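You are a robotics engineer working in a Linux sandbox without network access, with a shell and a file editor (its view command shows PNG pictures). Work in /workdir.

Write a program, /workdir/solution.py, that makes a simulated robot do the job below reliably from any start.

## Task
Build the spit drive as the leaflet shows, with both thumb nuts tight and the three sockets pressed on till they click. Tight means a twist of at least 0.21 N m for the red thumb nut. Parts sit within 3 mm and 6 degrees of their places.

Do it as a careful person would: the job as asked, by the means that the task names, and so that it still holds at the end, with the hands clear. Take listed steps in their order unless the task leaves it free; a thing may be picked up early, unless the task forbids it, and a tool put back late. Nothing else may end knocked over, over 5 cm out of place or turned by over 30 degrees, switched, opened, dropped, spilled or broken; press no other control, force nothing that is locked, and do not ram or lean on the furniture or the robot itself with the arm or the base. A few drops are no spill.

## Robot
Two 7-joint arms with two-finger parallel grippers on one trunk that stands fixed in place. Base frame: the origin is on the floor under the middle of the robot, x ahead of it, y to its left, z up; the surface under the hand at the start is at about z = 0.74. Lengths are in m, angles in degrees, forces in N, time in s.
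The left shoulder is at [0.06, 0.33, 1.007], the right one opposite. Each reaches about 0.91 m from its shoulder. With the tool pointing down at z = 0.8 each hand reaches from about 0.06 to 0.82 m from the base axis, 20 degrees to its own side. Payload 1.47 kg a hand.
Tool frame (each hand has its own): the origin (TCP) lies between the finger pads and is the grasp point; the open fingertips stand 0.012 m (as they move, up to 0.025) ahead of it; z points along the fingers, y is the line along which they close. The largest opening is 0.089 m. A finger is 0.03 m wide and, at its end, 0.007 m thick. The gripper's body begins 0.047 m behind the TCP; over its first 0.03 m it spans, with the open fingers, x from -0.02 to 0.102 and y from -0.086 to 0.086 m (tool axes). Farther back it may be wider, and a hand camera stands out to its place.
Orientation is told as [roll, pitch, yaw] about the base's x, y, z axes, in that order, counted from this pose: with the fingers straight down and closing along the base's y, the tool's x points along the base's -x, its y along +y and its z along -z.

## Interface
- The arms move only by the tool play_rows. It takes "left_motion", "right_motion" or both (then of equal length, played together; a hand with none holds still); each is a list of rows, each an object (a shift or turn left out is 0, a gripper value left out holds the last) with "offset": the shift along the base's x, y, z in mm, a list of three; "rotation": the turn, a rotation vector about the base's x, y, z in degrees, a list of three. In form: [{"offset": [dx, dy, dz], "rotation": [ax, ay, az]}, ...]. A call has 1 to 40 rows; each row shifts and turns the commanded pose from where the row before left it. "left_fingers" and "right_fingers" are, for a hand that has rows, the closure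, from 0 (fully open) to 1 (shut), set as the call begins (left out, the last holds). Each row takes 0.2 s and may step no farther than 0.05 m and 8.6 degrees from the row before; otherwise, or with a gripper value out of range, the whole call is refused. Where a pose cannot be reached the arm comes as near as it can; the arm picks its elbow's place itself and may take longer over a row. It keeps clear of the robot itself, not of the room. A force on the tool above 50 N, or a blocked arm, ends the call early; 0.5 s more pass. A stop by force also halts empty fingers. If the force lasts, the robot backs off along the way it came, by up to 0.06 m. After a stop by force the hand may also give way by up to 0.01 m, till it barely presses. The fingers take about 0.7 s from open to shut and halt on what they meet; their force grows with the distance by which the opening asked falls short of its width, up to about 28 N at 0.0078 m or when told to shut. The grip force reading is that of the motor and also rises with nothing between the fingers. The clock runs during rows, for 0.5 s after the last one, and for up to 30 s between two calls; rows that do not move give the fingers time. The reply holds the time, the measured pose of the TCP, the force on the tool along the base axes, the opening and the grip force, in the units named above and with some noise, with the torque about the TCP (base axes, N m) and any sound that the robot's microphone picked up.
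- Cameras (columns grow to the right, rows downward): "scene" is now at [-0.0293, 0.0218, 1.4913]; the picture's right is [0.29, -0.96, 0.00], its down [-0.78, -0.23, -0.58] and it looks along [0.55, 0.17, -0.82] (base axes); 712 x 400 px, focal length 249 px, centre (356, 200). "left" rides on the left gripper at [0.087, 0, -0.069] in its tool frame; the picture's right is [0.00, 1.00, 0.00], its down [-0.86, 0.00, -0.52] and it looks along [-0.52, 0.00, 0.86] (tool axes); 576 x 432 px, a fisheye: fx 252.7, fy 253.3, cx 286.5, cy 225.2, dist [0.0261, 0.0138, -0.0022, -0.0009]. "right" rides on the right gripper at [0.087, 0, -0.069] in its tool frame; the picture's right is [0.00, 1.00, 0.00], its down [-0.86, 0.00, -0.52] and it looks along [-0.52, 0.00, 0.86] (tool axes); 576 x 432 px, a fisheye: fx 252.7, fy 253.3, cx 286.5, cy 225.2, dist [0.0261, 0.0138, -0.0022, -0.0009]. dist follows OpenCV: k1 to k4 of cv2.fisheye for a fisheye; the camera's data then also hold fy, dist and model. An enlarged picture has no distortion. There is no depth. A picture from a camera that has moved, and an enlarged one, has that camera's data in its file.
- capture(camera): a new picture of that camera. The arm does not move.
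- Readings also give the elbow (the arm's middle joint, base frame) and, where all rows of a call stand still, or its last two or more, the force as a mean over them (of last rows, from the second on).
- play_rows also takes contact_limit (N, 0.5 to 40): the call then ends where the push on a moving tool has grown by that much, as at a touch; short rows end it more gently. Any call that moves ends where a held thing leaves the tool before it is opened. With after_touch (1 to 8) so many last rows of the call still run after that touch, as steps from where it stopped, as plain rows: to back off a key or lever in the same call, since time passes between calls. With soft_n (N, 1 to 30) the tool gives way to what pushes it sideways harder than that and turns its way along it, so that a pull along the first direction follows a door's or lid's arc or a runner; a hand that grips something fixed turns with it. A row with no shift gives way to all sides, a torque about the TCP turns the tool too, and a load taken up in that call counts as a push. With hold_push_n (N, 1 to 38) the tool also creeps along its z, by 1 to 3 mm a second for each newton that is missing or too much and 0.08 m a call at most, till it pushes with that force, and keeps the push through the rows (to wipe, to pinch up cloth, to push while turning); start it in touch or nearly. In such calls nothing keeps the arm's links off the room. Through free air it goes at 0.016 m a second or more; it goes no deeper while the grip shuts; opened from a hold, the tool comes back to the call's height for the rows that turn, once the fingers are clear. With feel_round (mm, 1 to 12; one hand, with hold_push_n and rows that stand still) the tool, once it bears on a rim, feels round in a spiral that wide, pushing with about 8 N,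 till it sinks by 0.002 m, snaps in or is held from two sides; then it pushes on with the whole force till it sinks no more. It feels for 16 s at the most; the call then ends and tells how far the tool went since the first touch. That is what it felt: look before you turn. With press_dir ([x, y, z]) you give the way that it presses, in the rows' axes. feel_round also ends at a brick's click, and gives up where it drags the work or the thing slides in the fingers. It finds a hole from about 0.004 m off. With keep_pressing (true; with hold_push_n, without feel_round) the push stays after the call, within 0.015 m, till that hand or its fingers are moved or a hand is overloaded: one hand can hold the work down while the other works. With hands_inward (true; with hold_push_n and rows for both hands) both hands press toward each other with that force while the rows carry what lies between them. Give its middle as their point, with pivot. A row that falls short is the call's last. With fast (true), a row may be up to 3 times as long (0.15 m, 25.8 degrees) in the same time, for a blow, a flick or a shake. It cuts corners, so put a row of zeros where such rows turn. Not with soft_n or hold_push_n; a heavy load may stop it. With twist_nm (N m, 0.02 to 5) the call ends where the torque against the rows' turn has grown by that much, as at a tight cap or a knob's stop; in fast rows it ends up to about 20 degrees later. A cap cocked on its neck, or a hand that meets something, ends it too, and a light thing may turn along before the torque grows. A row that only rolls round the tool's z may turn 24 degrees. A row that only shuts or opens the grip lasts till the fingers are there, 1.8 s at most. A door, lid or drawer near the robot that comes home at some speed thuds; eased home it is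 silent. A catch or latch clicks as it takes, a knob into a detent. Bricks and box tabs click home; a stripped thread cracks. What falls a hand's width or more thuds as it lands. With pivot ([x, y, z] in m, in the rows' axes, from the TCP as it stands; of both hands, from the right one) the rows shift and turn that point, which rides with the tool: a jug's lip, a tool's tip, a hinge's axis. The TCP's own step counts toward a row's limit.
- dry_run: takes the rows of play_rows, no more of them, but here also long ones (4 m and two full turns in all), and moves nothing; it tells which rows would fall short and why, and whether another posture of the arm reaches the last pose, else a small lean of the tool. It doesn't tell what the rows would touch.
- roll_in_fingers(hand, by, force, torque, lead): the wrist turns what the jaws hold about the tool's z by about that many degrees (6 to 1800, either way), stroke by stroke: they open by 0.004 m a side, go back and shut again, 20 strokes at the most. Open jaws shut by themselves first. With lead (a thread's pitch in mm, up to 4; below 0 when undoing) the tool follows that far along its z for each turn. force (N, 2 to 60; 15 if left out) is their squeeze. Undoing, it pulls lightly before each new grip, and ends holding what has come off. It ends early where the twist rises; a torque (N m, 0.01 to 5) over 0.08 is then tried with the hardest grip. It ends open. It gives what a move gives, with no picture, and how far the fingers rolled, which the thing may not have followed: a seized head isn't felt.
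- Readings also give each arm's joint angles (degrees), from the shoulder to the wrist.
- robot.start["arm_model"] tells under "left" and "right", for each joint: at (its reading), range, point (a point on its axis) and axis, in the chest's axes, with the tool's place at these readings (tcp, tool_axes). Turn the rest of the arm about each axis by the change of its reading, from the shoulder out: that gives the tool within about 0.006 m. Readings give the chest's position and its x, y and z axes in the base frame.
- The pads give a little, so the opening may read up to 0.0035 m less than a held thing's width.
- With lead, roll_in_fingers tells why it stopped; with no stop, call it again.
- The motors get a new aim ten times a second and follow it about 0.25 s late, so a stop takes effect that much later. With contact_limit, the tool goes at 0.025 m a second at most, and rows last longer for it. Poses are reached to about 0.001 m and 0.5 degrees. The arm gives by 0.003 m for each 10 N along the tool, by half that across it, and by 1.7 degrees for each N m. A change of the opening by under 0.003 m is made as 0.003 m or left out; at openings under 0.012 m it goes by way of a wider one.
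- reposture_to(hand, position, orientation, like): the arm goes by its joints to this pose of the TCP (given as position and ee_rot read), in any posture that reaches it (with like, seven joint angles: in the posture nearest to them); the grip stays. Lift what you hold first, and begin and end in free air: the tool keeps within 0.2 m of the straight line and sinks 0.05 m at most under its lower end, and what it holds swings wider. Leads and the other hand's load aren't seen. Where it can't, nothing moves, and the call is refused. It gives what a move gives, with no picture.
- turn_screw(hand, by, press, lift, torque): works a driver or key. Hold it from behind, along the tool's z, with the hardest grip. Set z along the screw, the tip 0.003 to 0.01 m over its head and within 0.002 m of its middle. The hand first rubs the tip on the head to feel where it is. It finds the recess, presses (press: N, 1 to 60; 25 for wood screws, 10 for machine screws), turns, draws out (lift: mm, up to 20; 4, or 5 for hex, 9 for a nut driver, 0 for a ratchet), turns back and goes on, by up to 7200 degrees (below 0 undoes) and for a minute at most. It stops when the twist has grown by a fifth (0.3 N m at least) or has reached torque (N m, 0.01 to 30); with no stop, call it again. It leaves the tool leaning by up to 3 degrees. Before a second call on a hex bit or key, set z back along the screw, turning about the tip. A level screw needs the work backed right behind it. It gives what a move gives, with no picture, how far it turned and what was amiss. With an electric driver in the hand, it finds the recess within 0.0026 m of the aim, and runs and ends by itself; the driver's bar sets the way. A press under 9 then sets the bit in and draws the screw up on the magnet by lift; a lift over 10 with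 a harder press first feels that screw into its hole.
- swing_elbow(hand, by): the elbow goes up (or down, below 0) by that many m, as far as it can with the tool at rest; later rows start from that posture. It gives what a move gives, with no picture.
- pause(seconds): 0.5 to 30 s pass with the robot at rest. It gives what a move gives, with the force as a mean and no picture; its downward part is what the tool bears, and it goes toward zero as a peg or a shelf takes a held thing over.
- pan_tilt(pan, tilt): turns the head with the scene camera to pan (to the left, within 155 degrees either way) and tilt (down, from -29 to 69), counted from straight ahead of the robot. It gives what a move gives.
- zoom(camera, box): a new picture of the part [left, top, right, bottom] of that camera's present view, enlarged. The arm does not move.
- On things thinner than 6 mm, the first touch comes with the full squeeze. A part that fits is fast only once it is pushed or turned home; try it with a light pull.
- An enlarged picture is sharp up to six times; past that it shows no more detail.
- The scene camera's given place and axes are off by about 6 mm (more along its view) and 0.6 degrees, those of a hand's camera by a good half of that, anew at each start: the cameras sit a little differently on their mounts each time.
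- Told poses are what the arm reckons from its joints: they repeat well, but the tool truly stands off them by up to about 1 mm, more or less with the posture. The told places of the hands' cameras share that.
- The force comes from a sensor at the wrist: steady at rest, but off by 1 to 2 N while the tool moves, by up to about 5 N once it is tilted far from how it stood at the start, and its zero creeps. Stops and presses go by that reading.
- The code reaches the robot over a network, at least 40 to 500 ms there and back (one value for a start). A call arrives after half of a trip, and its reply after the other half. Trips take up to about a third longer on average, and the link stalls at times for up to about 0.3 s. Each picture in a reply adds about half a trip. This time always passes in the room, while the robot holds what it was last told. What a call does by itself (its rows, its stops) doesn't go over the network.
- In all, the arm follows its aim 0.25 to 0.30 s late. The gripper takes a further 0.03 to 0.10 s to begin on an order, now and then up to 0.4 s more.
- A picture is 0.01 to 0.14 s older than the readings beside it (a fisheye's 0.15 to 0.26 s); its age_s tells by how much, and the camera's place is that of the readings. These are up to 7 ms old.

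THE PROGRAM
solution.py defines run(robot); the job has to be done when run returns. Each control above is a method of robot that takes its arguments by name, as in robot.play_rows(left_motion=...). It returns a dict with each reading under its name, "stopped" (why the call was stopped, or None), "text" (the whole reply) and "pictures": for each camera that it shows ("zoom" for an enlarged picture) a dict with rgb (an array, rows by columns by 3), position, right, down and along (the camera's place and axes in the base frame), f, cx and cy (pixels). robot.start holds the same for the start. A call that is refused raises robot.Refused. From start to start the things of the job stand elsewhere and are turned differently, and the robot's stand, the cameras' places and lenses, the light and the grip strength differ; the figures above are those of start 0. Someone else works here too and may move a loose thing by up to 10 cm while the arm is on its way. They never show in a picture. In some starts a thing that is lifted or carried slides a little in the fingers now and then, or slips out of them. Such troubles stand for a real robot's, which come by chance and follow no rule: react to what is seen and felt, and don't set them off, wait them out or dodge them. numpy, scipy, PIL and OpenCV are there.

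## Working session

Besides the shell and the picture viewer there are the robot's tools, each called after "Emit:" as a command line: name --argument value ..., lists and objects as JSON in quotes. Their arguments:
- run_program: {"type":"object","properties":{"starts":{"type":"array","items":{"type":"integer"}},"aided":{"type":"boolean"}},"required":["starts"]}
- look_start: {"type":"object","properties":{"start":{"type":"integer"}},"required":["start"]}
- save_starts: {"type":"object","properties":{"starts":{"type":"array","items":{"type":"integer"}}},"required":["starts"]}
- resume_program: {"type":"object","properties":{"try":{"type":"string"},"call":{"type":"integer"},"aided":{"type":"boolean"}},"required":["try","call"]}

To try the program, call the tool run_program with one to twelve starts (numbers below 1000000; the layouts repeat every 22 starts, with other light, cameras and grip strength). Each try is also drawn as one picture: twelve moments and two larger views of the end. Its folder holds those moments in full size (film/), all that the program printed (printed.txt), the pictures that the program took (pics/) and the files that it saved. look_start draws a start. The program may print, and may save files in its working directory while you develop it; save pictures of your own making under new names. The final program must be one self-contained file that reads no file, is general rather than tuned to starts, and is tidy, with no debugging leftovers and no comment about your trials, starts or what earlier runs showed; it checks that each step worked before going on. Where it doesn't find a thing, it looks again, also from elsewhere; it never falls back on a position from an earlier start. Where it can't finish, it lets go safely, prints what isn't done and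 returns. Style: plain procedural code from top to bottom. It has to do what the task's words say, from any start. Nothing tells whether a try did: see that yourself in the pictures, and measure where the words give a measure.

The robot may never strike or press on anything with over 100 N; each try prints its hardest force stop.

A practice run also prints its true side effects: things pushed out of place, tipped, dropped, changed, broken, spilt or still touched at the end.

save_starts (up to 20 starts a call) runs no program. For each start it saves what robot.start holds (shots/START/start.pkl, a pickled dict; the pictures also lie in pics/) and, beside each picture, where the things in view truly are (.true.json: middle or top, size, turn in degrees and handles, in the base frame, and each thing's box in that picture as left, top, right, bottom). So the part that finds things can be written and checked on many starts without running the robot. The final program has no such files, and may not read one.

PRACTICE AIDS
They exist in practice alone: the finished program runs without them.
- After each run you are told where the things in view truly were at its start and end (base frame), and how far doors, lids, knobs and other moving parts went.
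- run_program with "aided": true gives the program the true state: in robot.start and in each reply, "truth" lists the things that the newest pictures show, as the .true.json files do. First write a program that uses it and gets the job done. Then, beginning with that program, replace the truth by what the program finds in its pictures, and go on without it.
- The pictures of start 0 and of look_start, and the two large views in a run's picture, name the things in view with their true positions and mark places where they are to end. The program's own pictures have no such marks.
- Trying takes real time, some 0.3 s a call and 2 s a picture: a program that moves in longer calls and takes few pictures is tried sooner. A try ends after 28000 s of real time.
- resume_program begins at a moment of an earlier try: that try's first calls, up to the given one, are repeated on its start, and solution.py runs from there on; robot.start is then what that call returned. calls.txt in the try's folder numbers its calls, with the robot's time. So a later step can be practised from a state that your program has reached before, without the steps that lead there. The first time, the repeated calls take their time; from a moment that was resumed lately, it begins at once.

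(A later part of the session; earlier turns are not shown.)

```bash
cd /workdir/dev; cat p5_room.py p6_find.py
```

```text
# ---------------------------------------------------------------- room for the gripper

def box(pose, xs, ys):
    corners = np.array([[xs[0], ys[0]], [xs[1], ys[0]], [xs[1], ys[1]], [xs[0], ys[1]]])
    return pose[:2] + corners @ turn_z(pose[2])[:2, :2].T


def disc(centre, radius):
    return centre[:2] + radius * toward(np.arange(0, 360, 15)).T


def height_map(job, parts, apart=(9, 9)):
    """How high the fixtures and these parts stand, without the round things at the point `apart`."""
    def around(half):
        return -half, half

    blocks = [(DECK, box(job.base, *map(around, BASE_HALF))),
              (TABLE + 0.007, box(job.base, around(BASE_HALF[0] + 0.021), around(0.012)))]
    blocks.append((REST, box(job.rest, around(0.146), around(0.007))))
    blocks += [(REST + 0.004, box(job.rest, end + np.array(around(0.007)), around(0.035))) for end in around(0.146)]
    blocks += [(TABLE + (up + 0.04) * LEAFLET_HEIGHT,
                box(job.leaflet, around(LEAFLET_HALF), (-LEAFLET_FOOT, -up * LEAFLET_LEAN)))
               for up in np.linspace(0, 1, 26)]
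    rounds = [(post_top(job, post), 0.004, 0) for post in range(len(POSTS))]
    for part in parts:
        if part.kind == "bar":
            blocks.append((part.foot[2] + 0.008, box(np.r_[part.foot[:2], part.yaw], *map(around, BAR_HALF))))
        else:
            rounds += [(part.foot, radius, top) for radius, _, top in KINDS[part.kind].tiers]
    blocks += [(foot[2] + top, disc(foot, radius)) for foot, radius, top in rounds if distance(foot, apart) > 0.004]
    heights = np.full(MAP_SHAPE, TABLE, np.float32)
    for top, corners in sorted(blocks, key=lambda block: block[0]):
        cells = ((corners - MAP_CORNER) / MAP_CELL)[:, ::-1]
        cv2.fillConvexPoly(heights, (16 * cells).round().astype(np.int32), float(top), shift=4)
    return heights


def widened(heights, margin):
    size = 2 * round(margin / MAP_CELL) + 1
    return cv2.dilate(heights, cv2.getStructuringElement(cv2.MORPH_ELLIPSE, (size, size)))


def height_at(heights, points):
    cells = np.clip(((points[..., :2] - MAP_CORNER) / MAP_CELL).round().astype(int), 0, np.array(MAP_SHAPE) - 1)
    return heights[cells[..., 0], cells[..., 1]]


def under_deck(job, points, margin=0.0):
    """Whether points are in the room between the base's legs, and clear of its gearbox and motor."""
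    along, across, z = np.moveaxis((points - np.r_[job.base[:2], 0]) @ turn_z(job.base[2]), -1, 0)
    gearbox = (abs(along) < 0.036 + margin) & (abs(across) < 0.034 + margin)
    motor = (abs(along + 0.08) < 0.05 + margin) & (abs(across) < 0.016 + margin)
    return ((abs(along) < BASE_HALF[0] - 0.005 - margin) & (abs(across) < BASE_HALF[1] + 0.004 + margin)
            & (z > TABLE) & (z < DECK - 0.005 - margin) & ~gearbox & ~motor)


def in_free_air(job, heights, points, margin=0.0):
    return (points[..., 2] > height_at(heights, points)) | under_deck(job, points, margin)


def gripper_points(opening):
    """Points on the gripper's skin, in the tool frame."""
    half, tip = opening / 2 / MM, tip_depth(opening) / MM
    finger = [(0, tip - 41), (0, tip), (7, tip), (7, tip - 6), (15, tip - 9), (15, tip - 41), (48, -46), (48, -75)]
    points = [lines([[x, side * (half + y), z] for y, z in finger], 5)[:, :3]
              for side in (-1, 1) for x in (-16, -8, 0, 8, 16)]
    for sizes in (((-22, 22, 6), (-52, 52, 12), (-47, -100, 3)), ((22, 105, 10), (-18, 18, 5), (-62, -100, 2)),
                  ((-57, -22, 5), (-30, 30, 7), (-84, -123, 2)), ((-60, 60, 4), (-60, 60, 4), (-150, -300, 4))):
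        points.append(MM * grid_of(*(np.linspace(*size) for size in sizes)))
    return np.vstack(points)


def gap_under(heights, points, pose):
    """How far the tool's points could sink from that pose before one touches."""
    points = pose[:3] + points @ tool_axes(*pose[3:]).T
    return (points[:, 2] - height_at(heights, points)).min()


def hovering(pose):
    return np.r_[pose[:2], HOVER, pose[3:]]


def vantage(job, hand, point, z, turn=0.0, tilt=0.0):
    """A pose over a point, or as near it as the arm reaches, with the head turned from outward."""
    out = outward(job, hand, point)
    pose = np.r_[point[:2], z, out + turn, tilt]
    while stretch(job, hand, pose) > FULL_STRETCH - 0.005:
        pose[:2] -= 0.005 * toward(out)
    return pose


def free_ways(job, hand, start, goal, points):
    """Ways with as much room as there is: straight, drawn back from the leaflet, or along the front of the base."""
    routes = [[start, goal]]
    for back, z in ((0.04, HOVER), (0.1, HOVER), (0.18, HOVER), (0.28, HOVER), (0.15, 1.08)):
        routes.append([start] + [np.r_[pose[0] - back, pose[1], max(pose[2], z), pose[3:]] for pose in (start, goal)] + [goal])
    if job.held:
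        x = job.base[0] - 0.125
        routes += [[start, np.r_[x, goal[1:]], goal], [start, np.r_[x, start[1:]], np.r_[x, goal[1:]], goal]]
    ways = [np.array([start] + [pose for a, b in zip(route, route[1:]) for pose in poses_between(a, b, 0.018, 6)])
            for route in routes]
    heights = height_map(job, job.parts)
    for margin in (0.02, 0.008, 0.002):
        wide = widened(heights, margin)
        free = [(route, poses) for route, poses in zip(routes, ways)
                if all(gap_under(wide, points, pose) > 0.004 and stretch(job, hand, pose) < FULL_STRETCH + 0.004
                       for pose in poses[1:])]
        if free:
            return free
    raise Trouble("there is no free way for the hand")


def skimming(job, ways, points):
    """The lowest of these ways, brought down near to what is under it: a part that slips won't fall far.

    It still passes over any loose part, wherever that may have been moved to.
    """
    tallest = max([KINDS[part.kind].height for part in job.parts if part.post is None], default=0)
    wide = widened(np.maximum(height_map(job, job.parts), TABLE + tallest + 3 * MM - SKIM), 0.02)
    for poses in ways:
        least = np.minimum([pose[2] - gap_under(wide, points, pose) + SKIM for pose in poses], poses[:, 2])
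        apart = abs(np.arange(len(poses)) - np.arange(len(poses))[:, None])
        poses[:, 2] = (least - 0.018 * np.maximum(apart - 1, 0)).max(1)
    lowest = min(poses[:, 2].min() for poses in ways)
    return min(ways, key=lambda poses: np.sum(poses[:, 2] - lowest + 0.015))


def travel(job, hand, goal, **options):
    """Bring a hand to a pose in free air; the other hand makes way, and an arm that has twisted is set right."""
    twisted = abs(job.reading[hand + "_joint angles"][2]) > 40 and distance(pose_of(job, hand), goal) > 0.1
    if job.busy != hand or twisted and not job.held:
        park(job)
    job.busy, job.base = hand, job.bases.get(hand, job.base)
    follow_way(job, hand, goal, **options)


def follow_way(job, hand, goal, **options):
    """A held part first goes straight up."""
    start, points = pose_of(job, hand), gripper_points(max(opening_of(job, hand), options.get("opening", 0)))
    if job.held:
        points = np.vstack([points, job.held.points])
        poses = skimming(job, [poses for _, poses in free_ways(job, hand, hovering(start), goal, points)], points)
        stopped = move(job, hand, poses[0], *poses, step=0.026, **options)
        check_grip(job, hand)
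    else:
        stopped = move(job, hand, *free_ways(job, hand, start, goal, points)[0][0][1:], **options)
    if stopped:
        raise Trouble(f"the {hand} hand was stopped on its way: {stopped}")


def take_parked_posture(job, hand):
    call(job, "reposture_to", hand=hand, position=PARKED[hand][:3].tolist(),
         orientation=[0, 0, float(wrap(PARKED[hand][3] - 180))], like=PARKED_JOINTS)


def park(job):
    if job.busy:
        follow_way(job, job.busy, PARKED[job.busy])
        take_parked_posture(job, job.busy)
        job.busy = None


# ---------------------------------------------------------------- choosing grips

def grip_pose(kind, foot, head, tilt=0, shift=0, higher=0):
    """The tool pose that holds an upright part, with the fingertips as low as that kind allows."""
    cosine, sine = toward(tilt)
    tips = max(foot[2] + KINDS[kind].floor + higher, TABLE + 2 * MM)
    z = tips + tip_depth(KINDS[kind].width) * cosine + 0.016 * abs(sine)
    return np.r_[foot[:2] + shift * toward(head), z, head, tilt]


def station_costs(job, part, foot, heads, turn):
    """For each hand, grip and head, how awkward it is to hold the part at a place; inf where it can't be."""
    heights = height_map(job, [other for other in job.parts if other is not part], foot)
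    maps = [(cost, widened(heights, margin)) for margin, cost in ((0.002, 70), (0.004, 25), (0.008, 10), (0.012, 0))]
    points = gripper_points(KINDS[part.kind].width + PLAY)
    turns = np.array([turn_z(head).T for head in heads])
    costs = np.full((len(HANDS), len(GRIPS), len(heads)), np.inf)
    for g, (tilt, shift, higher) in enumerate(GRIPS):
        if tilt * shift > 0 and abs(tilt) > 18:
            continue
        axes = tool_axes(0, tilt)
        skin = foot + (grip_pose(part.kind, foot, 0, *GRIPS[g])[:3] - foot + points @ axes.T) @ turns
        tight = np.full(len(heads), np.inf)
        for cost, wide in maps:
            tight[(skin[..., 2] - height_at(wide, skin)).min(1) > MM] = cost
        for index, hand in enumerate(HANDS):
            wrist = wrap(heads - outward(job, hand, foot))
            reach = wrist_distance(job, hand, np.r_[foot[:2], HOVER] + shift * turns[:, 0], axes[:, 2] @ turns)
            cost = (tight + 0.06 * abs(wrist - turn) + 0.3 * np.maximum(abs(wrist) - 120, 0) + 200 * np.maximum(reach - 0.6, 0)
                    + 0.5 * abs(tilt) + 6 * (shift != 0) + 45 * (higher != 0))
            costs[index, g] = np.where((abs(wrist) <= WRIST_RANGE) & (reach <= FULL_STRETCH), cost, np.inf)
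    return costs


def plan_move(job, part, goal, goal_yaw, turn, hands=HANDS):
    """The least awkward way for one hand to take a part to a goal; `turn` is the head it likes best."""
    period = KINDS[part.kind].period or 6
    steps = np.arange(0, 360, 6)
    heads = part.yaw + steps, part.yaw + wrap(goal_yaw - part.yaw, period) + steps
    taking, putting = (station_costs(job, part, foot, options, turn) for foot, options in zip((part.foot, goal), heads))
    if part.kind == "bar":
        taking[..., steps % 180 > 0] = np.inf
    best = SimpleNamespace(cost=np.inf)
    for hand in hands:
        index = HANDS.index(hand)
        outs = outward(job, hand, part.foot), outward(job, hand, goal)
        first, last = (out + wrap(options - out) for out, options in zip(outs, heads))
        costs = taking[index][:, :, None] + putting[index][:, None, :] + 0.03 * abs(last - first[:, None])
        costs += 0.03 * abs(first - pose_of(job, hand)[3])[:, None] + 4 * (hand != job.busy)
        costs[:, (steps - steps[:, None]) % period > 0] = np.inf
        g, i, j = np.unravel_index(costs.argmin(), costs.shape)
        if costs[g, i, j] < best.cost:
            best = SimpleNamespace(cost=costs[g, i, j], hand=hand, goal=goal, yaw=goal_yaw,
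                                   take=grip_pose(part.kind, part.foot, first[i], *GRIPS[g]),
                                   put=grip_pose(part.kind, goal, last[j], *GRIPS[g]))
    return best


def free_places(job, part, room=0.025):
    """Places on the table with room round them, amid the things that are known to stand on it."""
    known = np.vstack([job.ground, box(job.base, *[(-half, half) for half in BASE_HALF]), job.leaflet[:2], job.rest[:2]])
    places = grid_of(np.arange(0.2, 0.9, 0.02), np.arange(-0.7, 0.7, 0.02), [TABLE])
    wide = widened(height_map(job, [other for other in job.parts if other is not part]), KINDS[part.kind].radius + room)
    return places[(Delaunay(known).find_simplex(places[:, :2]) >= 0) & (height_at(wide, places) < TABLE + MM)]


def plan_relay(job, part, goal, goal_yaw, turn):
    """The first of two moves that take a part to a goal by way of the table."""
    places = free_places(job, part)
    farther = np.max([np.linalg.norm(places[:, :2] - job.shoulder[hand][:2], axis=1) for hand in HANDS], axis=0)
    best, tried = SimpleNamespace(cost=np.inf), [part.foot]
    others = [other for other in job.parts if other is not part]
    for place in places[np.argsort(farther)]:
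        if len(tried) > 6 or min(distance(place, other) for other in tried) < 0.07:
            continue
        tried.append(place)
        first = plan_move(job, part, place, part.yaw, turn)
        later = SimpleNamespace(**{**vars(job), "parts": others})
        first.cost += plan_move(later, SimpleNamespace(kind=part.kind, foot=place, yaw=part.yaw), goal, goal_yaw, turn).cost
        best = min(best, first, key=lambda plan: plan.cost)
    return best


# ---------------------------------------------------------------- finding things

def new_part(kind, foot, yaw, quality=1.0, doubtful=False):
    """A part is loose till it has a post, and fast once it is screwed or pressed down where it needs that.

    It is doubtful where it may have fallen and landed the wrong way up.
    """
    return SimpleNamespace(kind=kind, foot=foot, yaw=yaw, quality=quality, doubtful=doubtful, post=None, fast=False)


def colours_round(view, middles, radius):
    """The median red, green and blue on level circles."""
    pixels = project(view, middles[..., None, :] + ring(radius / MM, 0, count=24)[:, :3])
    pixels = np.clip(pixels.round().astype(int), 0, np.array(view.rgb.shape[1::-1]) - 1)
    return np.median(view.rgb[pixels[..., 1], pixels[..., 0]], axis=-2).T + 1


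def has_colour(view, kind, middles, share):
    """Whether the picture has that kind's colour round these points, at a share of the kind's radius."""
    red, green, blue = colours_round(view, middles, share * KINDS[kind].radius)
    table = colours_round(view, middles, KINDS[kind].radius + 0.035)[1]
    if kind == "brass gear":
        return blue < 0.66 * green
    if kind == "thumb nut":
        return (green < 0.72 * red) & (blue > 0.78 * green)
    dark = (green < 0.72 * table) | (green < 0.55 * np.median(view.rgb[::8, ::8, 1]))
    grey = (green > 0.8 * red) & (blue > 0.64 * red) & (blue < 1.25 * red)
    return grey & (dark if kind == "socket" else green > 0.38 * table)


def rough_outline(kind):
    """The edges of a thing that look the same from all sides and at any yaw."""
    return np.vstack({"brass gear": [ring(35, 8, count=40)],
                      "white gear": [spokes(20.5, 10, 24), ring(9.8, 24, count=12), ring(4.7, 24, count=12)],
                      "thumb nut": [ring(14.7, 17, count=24), ring(4.5, 19, count=12)],
                      "socket": [ring(13.5, 30, count=24), ring(13.5, 2, count=12)],
                      "sleeve": [ring(9.5, 25, count=18), ring(4.7, 26, count=18)]}[kind])


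def unhidden(job, heights, eye, points):
    """Whether nothing known is between an eye and these points."""
    rays = points[:, None] + (np.linspace(0.08, 0.9, 110) ** 2)[:, None] * (eye - points)[:, None]
    return in_free_air(job, heights, rays).all(1)


def in_sight(job, view, heights, feet, height):
    """Whether things of that height could stand at the feet with their tops in the picture."""
    tops = feet + height * UP
    return in_picture(view, tops, 10) & unhidden(job, heights, view.position, tops) & (height_at(heights, feet) < feet[:, 2] + MM)


def spot(job, view, fixed):
    """The loose parts that a picture shows standing on the table."""
    xs, ys = job.base[0] + np.arange(-0.4, 0.4, 2 * MM), job.base[1] + np.arange(-0.66, 0.66, 2 * MM)
    places = grid_of(xs, ys, [TABLE])
    shown = in_picture(view, places + 0.015 * UP, 10)
    found = []
    for kind, least in SPOTTED.items():
        if not free_posts(job, kind) or not shown.any():
            continue
        spec = KINDS[kind]
        scores = np.zeros(len(places), np.float32)
        scores[shown] = edge_scores(view, rough_outline(kind), places[shown], (3.5 if kind == "brass gear" else 1.2) * MM)
        highest = cv2.dilate(scores.reshape(len(xs), len(ys)), np.ones((15, 15))).ravel()
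        peaks = np.flatnonzero((scores == highest) & (scores > 0.3))
        peaks = places[peaks[np.argsort(-scores[peaks])][:60]]
        for place in peaks[in_sight(job, view, fixed, peaks, spec.face)][:10]:
            if any(distance(place, other.foot) < KINDS[other.kind].radius + 6 * MM for other in found):
                continue
            pose, quality = fit_upright(view, kind, place, 5 * MM)
            if quality > least and has_colour(view, kind, pose[:3] + spec.face * UP, 0.58 if kind in TEETH else 0.76):
                found.append(new_part(kind, pose[:3], pose[3], quality, job.upset))
    return found


def loose(job, kind):
    return [part for part in job.parts if part.kind == kind and part.post is None]


def free_posts(job, kind):
    taken = [part.post for part in job.parts if part.kind == kind]
    return [post for post in KINDS[kind].posts if post not in taken]


def missing(job, kind):
    return len(loose(job, kind)) < len(free_posts(job, kind))


def untried(job, point):
    """Whether no close look at this place has been in vain."""
    return all(distance(point, other) > 0.02 for other in job.cleared)


def notice(job, view):
    """Bring the list of loose parts up to date with a picture."""
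    fixed = widened(height_map(job, [part for part in job.parts if part.post is not None or part.kind == "bar"]), 4 * MM)
    found = spot(job, view, fixed)
    for kind in SPOTTED:
        known = loose(job, kind)
        for part in known:
            if in_sight(job, view, fixed, part.foot[None], KINDS[kind].height)[0]:
                part.quality *= 0.6
        for new in (part for part in found if part.kind == kind):
            old = next((part for part in known if distance(part.foot, new.foot) < 0.018), None)
            if old:
                vars(old).update(foot=new.foot, yaw=new.yaw, quality=new.quality)
            elif untried(job, new.foot):
                job.parts.append(new)
        wanted = len(free_posts(job, kind)) - bool(job.held and job.held.part.kind == kind)
        for part in sorted(loose(job, kind), key=lambda part: -part.quality)[wanted:]:
            forget(job, part)
    job.ground += [part.foot[:2] for part in found if part.quality > 0.7]


def forget(job, part):
    job.parts = [other for other in job.parts if other is not part]


def lose(job, part):
    forget(job, part)
    job.lost[part.kind] = part.foot


def view_from_above(job, point, hand, turn=0.0):
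    """A wide look down at the table round a point."""
    pose = vantage(job, hand, point, 1.03, turn - outward(job, hand, point) / 2, 22)
    travel(job, hand, pose, opening=FULL_OPEN, rest=2)
    return look(job, hand, np.r_[pose[:2] + 0.08 * toward(pose[3]), TABLE], 0.3)


def scene_view(job, point, radius):
    """Turn the head to a point and enlarge what lies round it."""
    ray = np.asarray(point) - job.lens["scene"]["position"]
    call(job, "pan_tilt", pan=float(bearing(ray)), tilt=float(min(np.degrees(np.arctan2(-ray[2], np.hypot(*ray[:2]))), 68)))
    job.lens["scene"] = call(job, "capture", camera="scene")["pictures"]["scene"]
    return look(job, "scene", point, radius)


def find_fixture(job, kind, z, least, guesses):
    """Find the base, the leaflet or the bar with the head camera; returns x, y and yaw."""
    for x, y, radius in guesses:
        view = scene_view(job, [x, y, z + 0.1 * (kind == "leaflet")], radius)
        span = [0.45 * radius, 0.55 * radius, 0, 8 if kind == "base" else 32, 0]
        pose, quality = fit(view, outline_of(kind, 180), [x, y, z, 90, 0], span, (3 if kind == "base" else 6) * MM, 0.5 * MM)
        if quality > least:
            return pose[[0, 1, 3]]
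    raise Trouble(f"the {kind} is not to be seen")


def find_bar(job):
    x, y = job.base[:2]
    pose = find_fixture(job, "bar", REST, 0.55, [(x - 0.14, y, 0.4), (x - 0.1, y + 0.25, 0.4), (x - 0.1, y - 0.25, 0.4)])
    job.rest = pose
    job.parts.append(new_part("bar", np.r_[pose[:2], REST], pose[2]))


def find_fixtures(job):
    job.base = find_fixture(job, "base", DECK, 0.36, [(0.57, 0.05, 0.42), (0.57, 0.25, 0.36), (0.57, -0.15, 0.36),
                                                      (0.7, 0.05, 0.36), (0.42, 0.05, 0.36)])
    x, y = job.base[:2]
    job.leaflet = find_fixture(job, "leaflet", TABLE, 0.6, [(x + 0.22, y, 0.5), (x + 0.22, y + 0.25, 0.5),
                                                            (x + 0.22, y - 0.25, 0.5)])
    find_bar(job)


def shift_fixtures(job, base):
    """Take a better place for the base; all that the head camera found was off alike."""
    shift = np.r_[base[:2] - job.base[:2], 0]
    job.base, job.leaflet, job.rest = base, job.leaflet + shift, job.rest + shift
    loose(job, "bar")[0].foot += shift


def sight_base(job, view):
    """Correct the base's place by a hand's picture of it; returns whether it showed well enough."""
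    outline = outline_of("base", bearing(view.position[:2] - job.base[:2]))
    pose, quality = fit(view, outline, [*job.base[:2], DECK, job.base[2], 0], [0.045, 0.045, 0, 2, 0], 2 * MM, 0.5 * MM)
    note("base", (pose[:2] - job.base[:2]) / MM, pose[3], quality)
    if quality > 0.27:
        shift_fixtures(job, pose[[0, 1, 3]])
    return quality > 0.27


def adjust(pictures, values, reach, least):
    """Improve [camera error, base pose] by the tops of the posts; returns it, and how many pixels each is off."""
    def tops(values):
        return [post_top(SimpleNamespace(base=values[6:]), post) for post in range(len(POSTS))]

    def misses(values):
        views, places = [corrected(picture, values[:6]) for picture in pictures], tops(values)
        pixels = [project(views[index], places[post]) - pixel for index, post, pixel in sightings]
        return np.r_[np.ravel(pixels), 0.5 * values[:3] / 0.003, 0.5 * values[3:6] / 0.006]

    sightings = []
    for index, view in enumerate(corrected(picture, values[:6]) for picture in pictures):
        for post, top in enumerate(tops(values)):
            if in_picture(view, top, 30):
                pose, quality = fit_upright(view, "stud" if post in KINDS["sleeve"].posts else "pin", top, reach, 0.7 * MM)
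                if quality > least:
                    sightings.append((index, post, project(view, pose[:3])))
    for loss in ("soft_l1", "cauchy"):
        values = least_squares(misses, values, loss=loss, x_scale=[MM] * 8 + [0.2]).x
    return values, np.linalg.norm(misses(values)[:-6].reshape(-1, 2), axis=1)


def calibrate(job, hand):
    """See the posts from several sides: that tells both how the hand's camera sits and where the base is."""
    pictures, sighted = [], False
    for post, turn, z in SIGHTS:
        target = post_top(job, 3 + SIDE[hand] * post)
        travel(job, hand, vantage(job, hand, target, z, turn * SIDE[hand]), opening=FULL_OPEN, rest=2)
        sighted = sighted or sight_base(job, look(job, hand, target, 0.2))
        pictures.append(look(job, hand, target, 0.11).raw)
        if len(pictures) < 6:
            continue
        values, _ = adjust(pictures, np.r_[np.zeros(6), job.base], 0.018, 0.55)
        values, misses = adjust(pictures, values, 0.004, 0.45)
        note("calib", hand, len(pictures), len(misses), np.sum(misses < 1.5), values[:6] * 1000, values[6:] * [1000, 1000, 1])
        if np.sum(misses < 1.5) >= max(12, 0.6 * len(misses)):
            job.camera_error[hand], job.bases[hand] = values[:6], values[6:]
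            shift_fixtures(job, values[6:])
            return
    raise Trouble(f"the {hand} camera does not make out the base's pins")
```

```bash
cd /workdir/dev; sed -n 1,330p p7_work.py
```

```text
# ---------------------------------------------------------------- taking and putting

def grips(job, hand, width):
    return -0.004 < opening_of(job, hand) - width < 0.002 and job.reading[hand + "_finger_force"] > 8


def check_grip(job, hand):
    if not grips(job, hand, job.held.width):
        kind, job.held, job.upset = job.held.part.kind, None, True
        job.lost[kind] = pose_of(job, hand)[:3]
        job.cleared.clear()
        raise Trouble(f"the {kind} slipped out of the fingers")


def lower(job, hand, goal):
    """Go straight down, quickly through free air and then by feel; returns how far short it ended."""
    points = gripper_points(opening_of(job, hand))
    if job.held:
        points = np.vstack([points, job.held.points])
    wide = widened(np.maximum(height_map(job, job.parts), DECK), 0.015)
    above = np.r_[goal[:2], pose_of(job, hand)[2], goal[3:]]
    free = min(gap_under(wide, points, above) - 0.012, above[2] - goal[2] - 0.012)
    if free > 0.015:
        move(job, hand, raised(above, -free), step=0.03)
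    move(job, hand, goal, contact_limit=TOUCH)
    return pose_of(job, hand)[2] - goal[2]


def rise(job, hand):
    pose = pose_of(job, hand)
    if pose[2] < HOVER - 0.004:
        move(job, hand, raised(pose, min(0.01, HOVER - pose[2])), hovering(pose), step=0.03, rest=1)


def measure(job, hand, part):
    """Look at a loose part and what is round it from above, and take its exact place."""
    view = look(job, hand, part.foot + 0.01 * UP, 0.24 if part.kind == "bar" else 0.125)
    if part.kind == "bar":
        fits = [fit(view, outline_of("bar", 0), [*part.foot[:2], z, part.yaw, 0], [0.02, 0.02, 0, 3, 0], 2 * MM)
                for z in (REST, TABLE)]
        pose, quality = max(fits, key=lambda found: found[1])
    else:
        pose, quality = fit_upright(view, part.kind, part.foot, 0.012)
    note("measure", part.kind, (pose[:3] - part.foot) / MM, quality)
    if quality < min(SURE[part.kind], 1 if part.foot[2] < DECK else ON_POST):
        lose(job, part)
        notice(job, view)
        raise Trouble(f"the {part.kind} is not where it was")
    notice(job, view)
    forget(job, part)
    vars(part).update(foot=pose[:3], yaw=pose[3], quality=1.0)
    job.parts.append(part)


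def hold(job, hand, part, width, foot, yaw, lean):
    """Note how a part sits in the fingers: it is upright once the hand has tilted on by `lean`."""
    pose, axes = pose_of(job, hand), measured_axes(job, hand)
    tilt, offset = pose[4] + lean, (foot - pose[:3]) @ axes * [1, 0, 1]
    rim = rectangle(*BAR_HALF, 0, 8) if part.kind == "bar" else ring(KINDS[part.kind].radius / MM, 0)
    job.held = SimpleNamespace(part=part, hand=hand, width=width, offset=offset, yaw=yaw - pose[3], tilt=tilt,
                               points=offset + rim[:, :3] @ tool_axes(0, tilt))


def close_on(job, hand, pose, before, kind, opening):
    """Go down to the pose `before`, from there round a part, and grip it."""
    travel(job, hand, hovering(before), opening=opening)
    blocked = lower(job, hand, before) > 2 * MM
    if not blocked and before is not pose and move(job, hand, pose, contact_limit=TOUCH):
        blocked = np.linalg.norm(pose_of(job, hand)[:3] - pose[:3]) > 3 * MM
        if blocked:
            move(job, hand, before)
    if blocked:
        raise Trouble(f"something is in the fingers' way to the {kind}")
    settle(job, hand, pose)
    set_fingers(job, hand, 0)


def take(job, part, plan):
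    hand, width = plan.hand, KINDS[part.kind].width
    close_on(job, hand, plan.take, plan.take, part.kind, width + PLAY)
    if not grips(job, hand, width):
        raise Trouble(f"the fingers did not get the {part.kind}")
    hold(job, hand, part, width, part.foot, pose_of(job, hand)[3] if part.kind == "bar" else part.yaw, 0)
    forget(job, part)


def measure_grip(job, hand):
    """See how the part sits in the fingers now: it may have slid or turned in them."""
    held, pose = job.held, pose_of(job, hand)
    kind, foot = held.part.kind, pose[:3] + measured_axes(job, hand) @ held.offset
    view = look(job, hand, foot + KINDS[kind].height / 2 * UP, 0.12 if kind == "bar" else KINDS[kind].radius + 0.028)
    turn = 5 if 0 < KINDS[kind].period < 180 else 0
    fits = [fit_held(view, kind, foot, pose[3] + held.yaw, pose[3], [slid, 0.5 * MM, slid, turn, leant])
            for slid, leant in ((0.5 * MM, 0), (1.5 * MM, 30), (13 * MM, 30))]
    seen, yaw, lean, quality = fits[np.argmax([found[3] - 0.08 * freedom for freedom, found in enumerate(fits)])]
    note("grip", kind, (seen - foot) @ turn_z(pose[3]) / MM, yaw - pose[3] - held.yaw, lean, quality, np.array([f[3] for f in fits]))
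    if quality < 0.33:
        raise Trouble(f"the {kind} is not to be made out in the fingers")
    if np.linalg.norm(seen - foot) > 2.4 * MM or abs(lean) > 0.5:
        hold(job, hand, held.part, held.width, seen, yaw, lean)
    job.held.yaw = yaw - pose[3]


def pose_for(job, foot, yaw, head):
    """A tool pose, as near that head as there is room, that has the held part upright at a place; or None."""
    held = job.held
    period = KINDS[held.part.kind].period or 6
    heads = head + wrap(yaw - held.yaw - head, period) + period * np.array(sorted(range(-40, 41), key=abs))
    heads = heads[abs(heads - outward(job, held.hand, foot)) < WRIST_RANGE + 8]
    wide = widened(height_map(job, job.parts, foot), 2 * MM)
    points = gripper_points(held.width + PLAY)
    for head in heads:
        pose = np.r_[foot - tool_axes(head, held.tilt) @ held.offset, head, held.tilt]
        if gap_under(wide, points, pose) > -MM and stretch(job, held.hand, hovering(pose)) < FULL_STRETCH + 0.003:
            return pose
    return None


def let_go(job, hand):
    """Open and rise; the part is known to be where it was left."""
    part, pose = job.held.part, pose_of(job, hand)
    vars(part).update(foot=pose[:3] + measured_axes(job, hand) @ job.held.offset, yaw=pose[3] + job.held.yaw)
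    set_fingers(job, hand, job.held.width + PLAY)
    job.held = None
    job.parts.append(part)
    rise(job, hand)


def set_down(job, hand, places, head=None):
    """Stand the held part on the first of these places that the hand gets down to."""
    part, head = job.held.part, pose_of(job, hand)[3] if head is None else head
    yaw = job.rest[2] if part.kind == "bar" else head + job.held.yaw
    goals = (pose_for(job, place, yaw, head) for place in places)
    for _, goal in zip(range(4), (goal for goal in goals if goal is not None)):
        travel(job, hand, hovering(goal))
        short = lower(job, hand, raised(goal, -0.008))
        check_grip(job, hand)
        if short < 0.018:
            let_go(job, hand)
            part.foot[2] = REST if part.kind == "bar" else TABLE
            return
    raise Trouble(f"there is no place to put the {part.kind} down")


def put_aside(job, hand):
    """Put the held part down: the bar on its rest, another on the nearest free place of the table."""
    if job.held.part.kind == "bar":
        set_down(job, hand, [np.r_[job.rest[:2], REST] - (back, 0, 0) for back in (0, 0.02)])
    else:
        pose = pose_of(job, hand)
        set_down(job, hand, sorted(free_places(job, job.held.part), key=lambda place: distance(place, pose))[::7])


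def press(job, hand, force, turns=(0,) * 5, **options):
    """Push straight down with a force, turning by these steps."""
    rows = [{"rotation": [0, 0, turn]} for turn in turns]
    call(job, "play_rows", **{hand + "_motion": rows}, hold_push_n=force, press_dir=[0, 0, -1], **options)


def slide_on(job, hand, kind, goal, entry):
    """Bring the held part down over its post, which it meets `entry` above the goal; returns whether it went.

    Where it catches, the hand first gives way sideways, then feels round for the hole, then wiggles it.
    """
    def height():
        check_grip(job, hand)
        return pose_of(job, hand)[2] - goal[2]

    above = raised(goal, entry + 3 * MM)
    travel(job, hand, hovering(goal))
    if not move(job, hand, above, contact_limit=TOUCH):
        settle(job, hand, above)
        move(job, hand, raised(goal, -2 * MM), contact_limit=TOUCH)
    note("touch", height() / MM)
    stalls = 0
    while 2 * MM < height() < entry + 6 * MM and stalls < 3:
        before = height()
        at_teeth = kind == "white gear" and before < 13 * MM
        if stalls == 0:
            press(job, hand, 8, soft_n=1)
        elif stalls == 1 and not at_teeth:
            press(job, hand, 8, feel_round=4 if before > entry - 4 * MM else 2)
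        else:
            twist = 0.2 if kind == "bar" else 2
            press(job, hand, 4 if at_teeth else 8, [twist] * 4 + [-twist] * 8 + [twist] * 4, twist_nm=0.15)
        note("help", stalls, height() / MM)
        stalls = stalls + 1 if height() > before - 1.5 * MM else 0
        if not stalls and height() > MM:
            move(job, hand, raised(pose_of(job, hand), -height() - 2 * MM), contact_limit=TOUCH)
            note("touch", height() / MM)
    return height() < 2.5 * MM


def height_on_post(job, hand, part, post):
    """Look how high over its seat a part is on a post: inf if it is perched askew, None if it isn't there."""
    spec = KINDS[part.kind]
    seat = np.r_[post_top(job, post)[:2], spec.seat]
    view = look(job, hand, seat + spec.height / 2 * UP, 0.22 if part.kind == "bar" else spec.radius + 0.035)
    outline = outline_of(part.kind, bearing(view.position - seat))
    turn = 1 if part.kind == "bar" else spec.period / 2
    (pose, quality), (perched, perched_quality) = (
        fit(view, outline, [*seat + 0.013 * UP, part.yaw, 0], [aside, aside, 0.016, turn, 0], step)
        for aside, step in ((0.5 * MM, 0.8 * MM), (6 * MM, 1.5 * MM)))
    note("seat", part.kind, (pose[:3] - seat) / MM, wrap(pose[3] - job.base[2], spec.period or 360), quality, (perched[:3] - seat) / MM, perched_quality)
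    if perched_quality > (quality + 0.12 if quality > ON_POST else ON_POST) and distance(perched, seat) > 2.5 * MM:
        vars(part).update(foot=perched[:3], yaw=perched[3])
        return np.inf
    if quality < ON_POST:
        return None
    vars(part).update(foot=np.r_[seat[:2], pose[2]], yaw=pose[3])
    return pose[2] - seat[2]


def hand_over(job, point, opening):
    """Bring the nearer hand over a point, as upright as it reaches."""
    hand = nearer_hand(job, point)
    poses = [np.r_[point[:2], HOVER, outward(job, hand, point), tilt] for tilt in TILTS]
    travel(job, hand, next((pose for pose in poses if stretch(job, hand, pose) <= FULL_STRETCH), poses[0]),
           opening=opening, rest=2)
    return hand


# ---------------------------------------------------------------- the leaflet's steps

def seat_of(job, kind, post):
    """Where a part's foot comes to rest when it is slid on."""
    return np.r_[post_top(job, post)[:2], KINDS[kind].seat + STANDS_OFF.get(kind, 0)]


def brass_beside(job, post, reach):
    return [part for part in job.parts if part.kind == "brass gear" and part.post and abs(part.post - post) <= reach]


def yaw_for(job, kind, post):
    """The brass gears all stand alike, near to a tooth along the base; a white gear turns its gaps to them."""
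    neighbours = brass_beside(job, post, 1 if kind == "white gear" else 2)
    turned = wrap(neighbours[0].yaw - job.base[2], 18) if neighbours else 0
    turned += np.mean([wrap(part.yaw - job.base[2] - turned, 18) for part in neighbours] or [0])
    return job.base[2] + {"brass gear": turned, "white gear": 15 - turned * 20 / 12}.get(kind, 0)


def check_teeth(job, post):
    """Look at the brass gears beside a pin; if no gear could mesh with both, the outer one is to be set anew."""
    gears = sorted(brass_beside(job, post, 1), key=lambda gear: abs(gear.post - 3))
    for gear in gears:
        height_on_post(job, hand_over(job, gear.foot, 0.06), gear, gear.post)
    if abs(wrap(gears[0].yaw - gears[1].yaw, 18)) > 3:
        gears[1].post = None


def push_till_click(job, hand):
    """Push down step by step, giving way to side forces, and ease off again; returns whether it clicked."""
    zero, pushed, clicked = np.array(job.reading[hand + "_force"]), np.zeros(3), False
    force = np.zeros(3)
    while not clicked and force[2] < FIRM and pushed[2] > -45:
        step = np.r_[0.25 * force[:2], -3 if force[2] < 12 else -1.5]
        reply = call(job, "play_rows", **{hand + "_motion": [{"offset": step.tolist()}]})
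        clicked, force = "snap" in reply["text"] or "click" in reply["text"], reply[hand + "_force"] - zero
        if reply["stopped"]:
            return clicked
        pushed += step
    note("push", pushed, force, clicked)
    call(job, "play_rows", **{hand + "_motion": [{"offset": (-pushed / 3).tolist()}] * 3})
    return clicked


def press_home(job, socket):
    """Press a socket down with the shut fingertips till it clicks, and see that it is home."""
    top = KINDS["socket"].seat + KINDS["socket"].height
    for _ in range(3):
        hand = hand_over(job, socket.foot, 0)
        proud = lower(job, hand, np.r_[socket.foot[:2], top + tip_depth(0) - 2 * MM, pose_of(job, hand)[3:]]) - 2 * MM
        clicked = push_till_click(job, hand)
        note("press", proud / MM, clicked)
        rise(job, hand)
        hand_over(job, socket.foot, 0.06)
        height = height_on_post(job, hand, socket, socket.post)
        if height is None:
            lose(job, socket)
            raise Trouble("the socket came off its spindle")
        if height < (3.5 if clicked else 2) * MM and (clicked or proud < 2 * MM):
            socket.fast = True
            return
    socket.post = None
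    raise Trouble("the socket does not click home")


def tighten(job, nut):
    """Spin a nut down its stud till it takes the torque, and see that it bears on the bar."""
    for torque in (TIGHT, TIGHT, TIGHT - 0.06, TIGHT - 0.06):
        hand = hand_over(job, nut.foot, KINDS[nut.kind].width + PLAY)
        grip = grip_pose(nut.kind, nut.foot, pose_of(job, hand)[3])
        if lower(job, hand, grip) > 2 * MM:
            raise Trouble("something is in the fingers' way to the thumb nut")
        settle(job, hand, grip)
        stopped = None
        for _ in range(6):
            left = pose_of(job, hand)[2] - grip[2] + nut.foot[2] - KINDS[nut.kind].seat + 2 * MM
            if stopped or left < 0.5 * MM:
                break
            stopped = call(job, "roll_in_fingers", hand=hand, by=float(min(360 * left / LEAD, 1800)), force=15,
                           torque=torque, lead=LEAD / MM)["stopped"]
        rise(job, hand)
        height = height_on_post(job, hand, nut, nut.post)
        if height is None:
            lose(job, nut)
            raise Trouble("the thumb nut came off its stud")
        if stopped and "torque asked" in stopped and height < 2 * MM:
            nut.fast = True
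            return
    raise Trouble("the thumb nut does not get tight")


def check_post(job, hand, part, post):
    """Look at a part that should be on a post: it counts as placed, as still loose, or as lost."""
    height = height_on_post(job, hand, part, post)
    if height is None:
        forget(job, part)
    elif height < STANDS_OFF.get(part.kind, 0) + 4 * MM:
        part.post, part.fast = post, part.kind not in STANDS_OFF


def rescue(job, stray):
    """Turn a stray as far toward upright as the hand tilts, and put it where there is room to do that again."""
    plan = plan_rescue(job, stray)
    note("rescue", plan.hand, plan.take, plan.before[:3] - plan.take[:3], plan.turn, plan.opening, plan.skew, plan.cost)
    hand, part = plan.hand, new_part(stray.kind, plan.foot, plan.take[3], doubtful=True)
    job.lost[part.kind], job.upset = stray.middle, True
    close_on(job, hand, plan.take, plan.before, part.kind, plan.opening)
    caught = opening_of(job, hand) > 0.012
```

```bash
cd /workdir/dev; sed -n 331,620p p7_work.py; cat x_slip.py
```

```text
    if caught:
        hold(job, hand, part, opening_of(job, hand), part.foot, part.yaw, plan.turn)
    move(job, hand, plan.before, step=0.012)
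    if not caught:
        raise Trouble(f"the fingers did not get the fallen {part.kind}")
    handy = job.shoulder[hand][:2] + (0.5, 0)
    places = [place for room in (0.09, 0.05, 0.025)
              for place in sorted(free_places(job, part, room), key=lambda place: distance(place, handy))[:16:4]]
    out = outward(job, hand, handy)
    set_down(job, hand, places, out + (0 if plan.skew > 0.7 else 90 if plan.take[3] > out else -90))
    forget(job, part)
    park(job)
    job.lost[part.kind] = part.foot
    return part.foot + KINDS[part.kind].waist * UP


def stand_up(job, stray):
    """Turn a stray over till it stands where a hand can take it, and list it as a loose part."""
    for _ in range(5):
        if not stray:
            return
        kind, axis = stray.kind, stray.axes[:, 2]
        part = new_part(kind, stray.middle - KINDS[kind].waist * axis, bearing(stray.axes[:, 0]))
        if part.foot[2] < TABLE + 0.004:
            part.foot[2] = TABLE
        if axis[2] > 0.98 and not under_deck(job, part.foot + MM * UP + ring(KINDS[kind].radius / MM, 0)[:, :3]).any() and plan_move(job, part, part.foot, part.yaw, 0).cost < 60:
            job.parts.append(part)
            return
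        print(f"Standing a fallen {kind} up.")
        point = rescue(job, stray)
        stray = examine(job, kind, point) or search_round(job, kind, point)


def search_picture(job, view, kind):
    """Look for a missing part in a picture; after a fall it may lie any way up."""
    notice(job, view)
    if job.upset and missing(job, kind):
        stand_up(job, find_stray(job, kind, [view], job.base, (0.35, 0.65), 1))


def look_for(job, kind):
    """Look for missing parts of a kind: on the free posts, round where one was lost, then from ever other places."""
    lost = job.lost.pop(kind, None)
    for post in free_posts(job, kind):
        seat = seat_of(job, kind, post)
        near = lost is None or distance(lost, seat) < 0.07
        if near and missing(job, kind) and all(distance(part.foot, seat) > 0.01 for part in loose(job, kind)):
            part = new_part(kind, seat, yaw_for(job, kind, post))
            hand = hand_over(job, seat, 0.06)
            job.parts.append(part)
            check_post(job, hand, part, post)
    if kind == "bar":
        if missing(job, kind):
            park(job)
            find_bar(job)
        return
    if lost is not None and missing(job, kind):
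        stand_up(job, search_round(job, kind, lost))
    for ahead, aside, turn in SEARCH_PLACES:
        if missing(job, kind):
            point = job.base[:2] + (ahead, aside)
            search_picture(job, view_from_above(job, point, nearer_hand(job, point), turn), kind)
    for aside in (0, 0.35, -0.35):
        if missing(job, kind):
            park(job)
            search_picture(job, scene_view(job, np.r_[job.base[:2] + (-0.04, aside), TABLE], 0.33), kind)
    if missing(job, kind):
        job.upset, job.searches = True, job.searches + 1


def next_part(job, kind):
    """A loose part of a kind and the post for it: one that is stuck on a post, or else the leftmost of each."""
    if not loose(job, kind):
        raise Trouble(f"no loose {kind} is to be seen")
    for part in loose(job, kind):
        for post in free_posts(job, kind):
            if distance(part.foot, post_top(job, post)) < 0.01:
                return part, post
    return (max(loose(job, kind), key=lambda part: part.foot[1]),
            max(free_posts(job, kind), key=lambda post: post_top(job, post)[1]))


def way_out(job, bar):
    """The least shift and turn that give the fingers room beside the bar, and the bar room to rise."""
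    heights = widened(height_map(job, [part for part in job.parts if part is not bar]), 6 * MM)
    outline = np.vstack([rectangle(*BAR_HALF, 0, 6), rectangle(0.016, BAR_HALF[1] + 0.023, 0, 6)])
    back = np.r_[toward(job.base[2] + 90), 0]
    for pull, turn in sorted(grid_of(np.arange(0, 25, 3), np.arange(-8, 9)), key=lambda way: way[0] + 1.8 * abs(way[1])):
        if height_at(heights, placed(outline, bar.yaw + turn, bar.foot + pull * MM * back)).max() < REST + 6 * MM:
            return pull * MM * back, turn
    return np.zeros(3), 0


def draw_out(job, bar):
    """Where the bar lies too near the base's deck, reach in at a slant and draw it back along its rest."""
    hand = nearer_hand(job, bar.foot)
    out = outward(job, hand, bar.foot)
    travel(job, hand, np.r_[bar.foot[:2], HOVER, out + wrap(bar.yaw - out, 180), 0], opening=0.06, rest=2)
    measure(job, hand, bar)
    shift, turn = way_out(job, bar)
    note("way out", shift / MM, turn)
    if not shift.any() and not turn:
        return
    head, opening = out + wrap(bar.yaw - out, 180), KINDS["bar"].width + PLAY
    roll = SLANT * np.sign((job.base[:2] - bar.foot[:2]) @ toward(head + 90))
    _, across, pointing = tool_axes(head, 0, roll).T
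    across *= np.sign(across[2])
    middle = bar.foot + KINDS["bar"].height / 2 * UP
    gap = (bar.foot[:2] - job.base[:2]) @ toward(job.base[2] + 90) - BASE_HALF[1] - BAR_HALF[1]
    room = gap + (DECK - middle[2] - 3 * MM) * across[2] - FINGER - 2.5 * MM
    play = np.clip(room / 2, 1.5 * MM, PLAY / 2)
    grip = np.r_[middle + (play - PLAY / 2) * across + (7 * MM - tip_depth(opening)) * pointing, head, 0, roll]
    withdraw = np.r_[-0.06 * pointing, 0, 0, 0]
    note("slant", room / MM, play / MM, grip)
    stopped = move(job, hand, grip + withdraw, opening=opening, contact_limit=TOUCH)
    stopped = stopped or move(job, hand, grip + withdraw / 5, contact_limit=TOUCH) or move(job, hand, grip, contact_limit=TOUCH)
    if not stopped:
        set_fingers(job, hand, 0)
        grip += np.r_[shift, turn, 0, 0]
        move(job, hand, grip + np.r_[-shift + 2 * MM * UP, -turn, 0, 0], grip + np.r_[2 * MM * UP, 0, 0, 0], grip,
             turn=1.0, contact_limit=3 * TOUCH)
        set_fingers(job, hand, opening)
        bar.foot, bar.yaw = bar.foot + shift, bar.yaw + turn
    move(job, hand, grip + withdraw, step=0.015)
    move(job, hand, hovering(grip[:5]))
    if stopped:
        raise Trouble("something is in the fingers' way to the bar")


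def put_on(job, hand, post, head):
    """Set the held part on its post, let go and see that it is home."""
    part = job.held.part
    kind, seat = part.kind, seat_of(job, part.kind, post)
    top = {"bar": POST_TOPS[0], "socket": DECK + KINDS["brass gear"].height}.get(kind, POST_TOPS[post])
    for _ in range(3):
        measure_grip(job, hand)
        goal = pose_for(job, seat, yaw_for(job, kind, post), head)
        if goal is None:
            raise Trouble(f"the {kind} has turned too far in the fingers")
        if slide_on(job, hand, kind, goal, top - seat[2]):
            break
        travel(job, hand, hovering(goal), rest=2)
    else:
        raise Trouble(f"the {kind} does not go down over its post")
    let_go(job, hand)
    check_post(job, hand, part, post)
    if part.post is None:
        job.lost[kind] = seat
        raise Trouble(f"the {kind} does not sit right on its post")


def move_part(job, kind, turn):
    """Take a loose part to its post, or nearer to it where no hand does well at both places."""
    part, post = next_part(job, kind)
    if part.doubtful:
        forget(job, part)
        stand_up(job, examine(job, kind, part.foot + KINDS[kind].waist * UP))
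        if missing(job, kind):
            raise Trouble(f"no {kind} is where one seemed to be")
        return
    if kind == "bar" and part.foot[2] < DECK:
        draw_out(job, part)
    seat, yaw = seat_of(job, kind, post), yaw_for(job, kind, post)
    plan = plan_move(job, part, seat, yaw, turn)
    if plan.cost > 50 and kind != "bar":
        relay = plan_relay(job, part, seat, yaw, turn)
        plan = relay if relay.cost + 25 < plan.cost else plan
    if plan.cost == np.inf:
        raise Trouble(f"no hand can take the {kind} to its place")
    hand = plan.hand
    travel(job, hand, hovering(plan.take), opening=0.06, rest=2)
    measure(job, hand, part)
    plan = plan_move(job, part, plan.goal, plan.yaw, turn, [hand])
    if plan.cost == np.inf:
        raise Trouble(f"there is no room to take the {kind}")
    note("plan", kind, post, hand, plan.take, plan.put, plan.cost, "" if plan.goal is seat else "RELAY")
    take(job, part, plan)
    travel(job, hand, hovering(plan.put), rest=2)
    if plan.goal is seat:
        put_on(job, hand, post, plan.put[3])
    else:
        measure_grip(job, hand)
        set_down(job, hand, [plan.goal])


def get_clear(job):
    """After trouble: put down what the hand holds, or else open it and bring it up."""
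    hand = job.busy
    if job.held:
        with suppress(Trouble):
            check_grip(job, hand)
    if job.held:
        put_aside(job, hand)
    elif hand:
        if job.reading[hand + "_finger_force"] > 8 and opening_of(job, hand) > 0.005:
            set_fingers(job, hand, opening_of(job, hand) + PLAY)
        rise(job, hand)


def undone(job):
    """The kinds that are not all in place and fast, in the leaflet's order."""
    return [kind for kind, spec in KINDS.items()
            if sum(part.kind == kind and part.post is not None and part.fast for part in job.parts) < len(spec.posts)]


def work_on(job, kind, failures):
    """Do the next thing that a kind of part needs; after failures the hand comes from other sides."""
    placed_parts = [part for part in job.parts if part.kind == kind and part.post is not None and not part.fast]
    if placed_parts:
        (tighten if kind == "thumb nut" else press_home)(job, placed_parts[0])
        return
    if missing(job, kind):
        look_for(job, kind)
    if kind == "white gear" and failures > 1 and loose(job, kind):
        check_teeth(job, next_part(job, kind)[1])
    if undone(job)[:1] == [kind] and free_posts(job, kind):
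        move_part(job, kind, (0, 50, -50, 100, -100)[failures % 5])


def assemble(job):
    """Work through the steps in their order, trying again after trouble."""
    failures, troubled = dict.fromkeys(KINDS, 0), False
    while undone(job):
        kind = undone(job)[0]
        try:
            get_clear(job)
            if troubled:
                park(job)
            troubled = False
            work_on(job, kind, failures[kind])
        except (Trouble, job.robot.Refused) as trouble:
            failures[kind], troubled = failures[kind] + 1, True
            if failures[kind] > 15 or job.searches > 4:
                raise
            print(f"{trouble}; trying again")


def wind_up(job):
    """Leave the hands empty and clear of the work."""
    try:
        get_clear(job)
        park(job)
    except (Trouble, job.robot.Refused):
        if job.held:
            lower(job, job.busy, raised(pose_of(job, job.busy), -0.16))
            let_go(job, job.busy)


def new_job(robot):
    job = SimpleNamespace(robot=robot, reading=dict(robot.start), lens=dict(robot.start["pictures"]), mount={}, shoulder={},
                          camera_error={camera: np.zeros(6) for camera in HANDS + ("scene",)},
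                          bases={}, parts=[], ground=[], lost={}, cleared=[], searches=0, held=None, busy=None, upset=False)
    for hand in HANDS:
        axes, lens = measured_axes(job, hand), job.lens[hand]
        job.mount[hand] = (axes.T @ (lens["position"] - job.reading[hand + "_position"]), axes.T @ camera_axes(lens))
        job.shoulder[hand] = np.add(job.reading["chest position"], robot.start["arm_model"][hand]["point"][1])
    return job


def survey(job):
    """Find the fixtures with the head camera, then the loose parts with the hands' cameras."""
    for hand in HANDS:
        take_parked_posture(job, hand)
    find_fixtures(job)
    for hand in ("right", "left"):
        calibrate(job, hand)
        for ahead, aside in ((0.08, 0.12), (0.06, 0.42), (-0.16, 0.3)):
            notice(job, view_from_above(job, job.base[:2] + (ahead, SIDE[hand] * aside), hand))


def run(robot):
    job = new_job(robot)
    try:
        survey(job)
        assemble(job)
    except (Trouble, robot.Refused) as trouble:
        print(f"Giving up: {trouble}.")
    wind_up(job)
    print("Not done: " + ", ".join(undone(job)) if undone(job) else "The spit drive is built.")
# ======== forced slip-outs (dev only)
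import os
SLIP = dict(p=0.3, rng=None, left=4)
_follow = follow_way
_move = move
def follow_way(job, hand, goal, **options):
    global move
    if SLIP["rng"] is None: SLIP["rng"] = np.random.default_rng(int(job.base[0] * 1e6))
    rng = SLIP["rng"]
    if job.held and distance(pose_of(job, hand), goal) > 0.08 and not job.held.part.doubtful and SLIP["left"] and rng.random() < SLIP["p"]:
        def slipping(job, hand, *goals, **o):
            global move
            move = _move
            k = int(rng.integers(2, len(goals) - 1)); SLIP["left"] -= 1
            _move(job, hand, *goals[:max(k - 2, 1)], step=o["step"])
            note("FORCED SLIP", job.held.part.kind, pose_of(job, hand))
            return _move(job, hand, *goals[max(k - 2, 1):k + 3], step=o["step"], opening=job.held.width + 0.004)
        move = slipping
    try: return _follow(job, hand, goal, **options)
    finally: move = _move
def check_grip(job, hand, _c=check_grip):
    try: _c(job, hand)
    except Trouble:
        call(job, "pause", seconds=1.0); raise
_examine = examine
def examine(job, kind, point):
    s = _examine(job, kind, point)
    T = [t for t in job.reading.get("truth") or [] if NAME.get(t["name"]) == kind and distance(t["centre"], point) < 0.06]
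    note("truly", [(t["centre"], t["tilt"]) for t in T])
    return s
```

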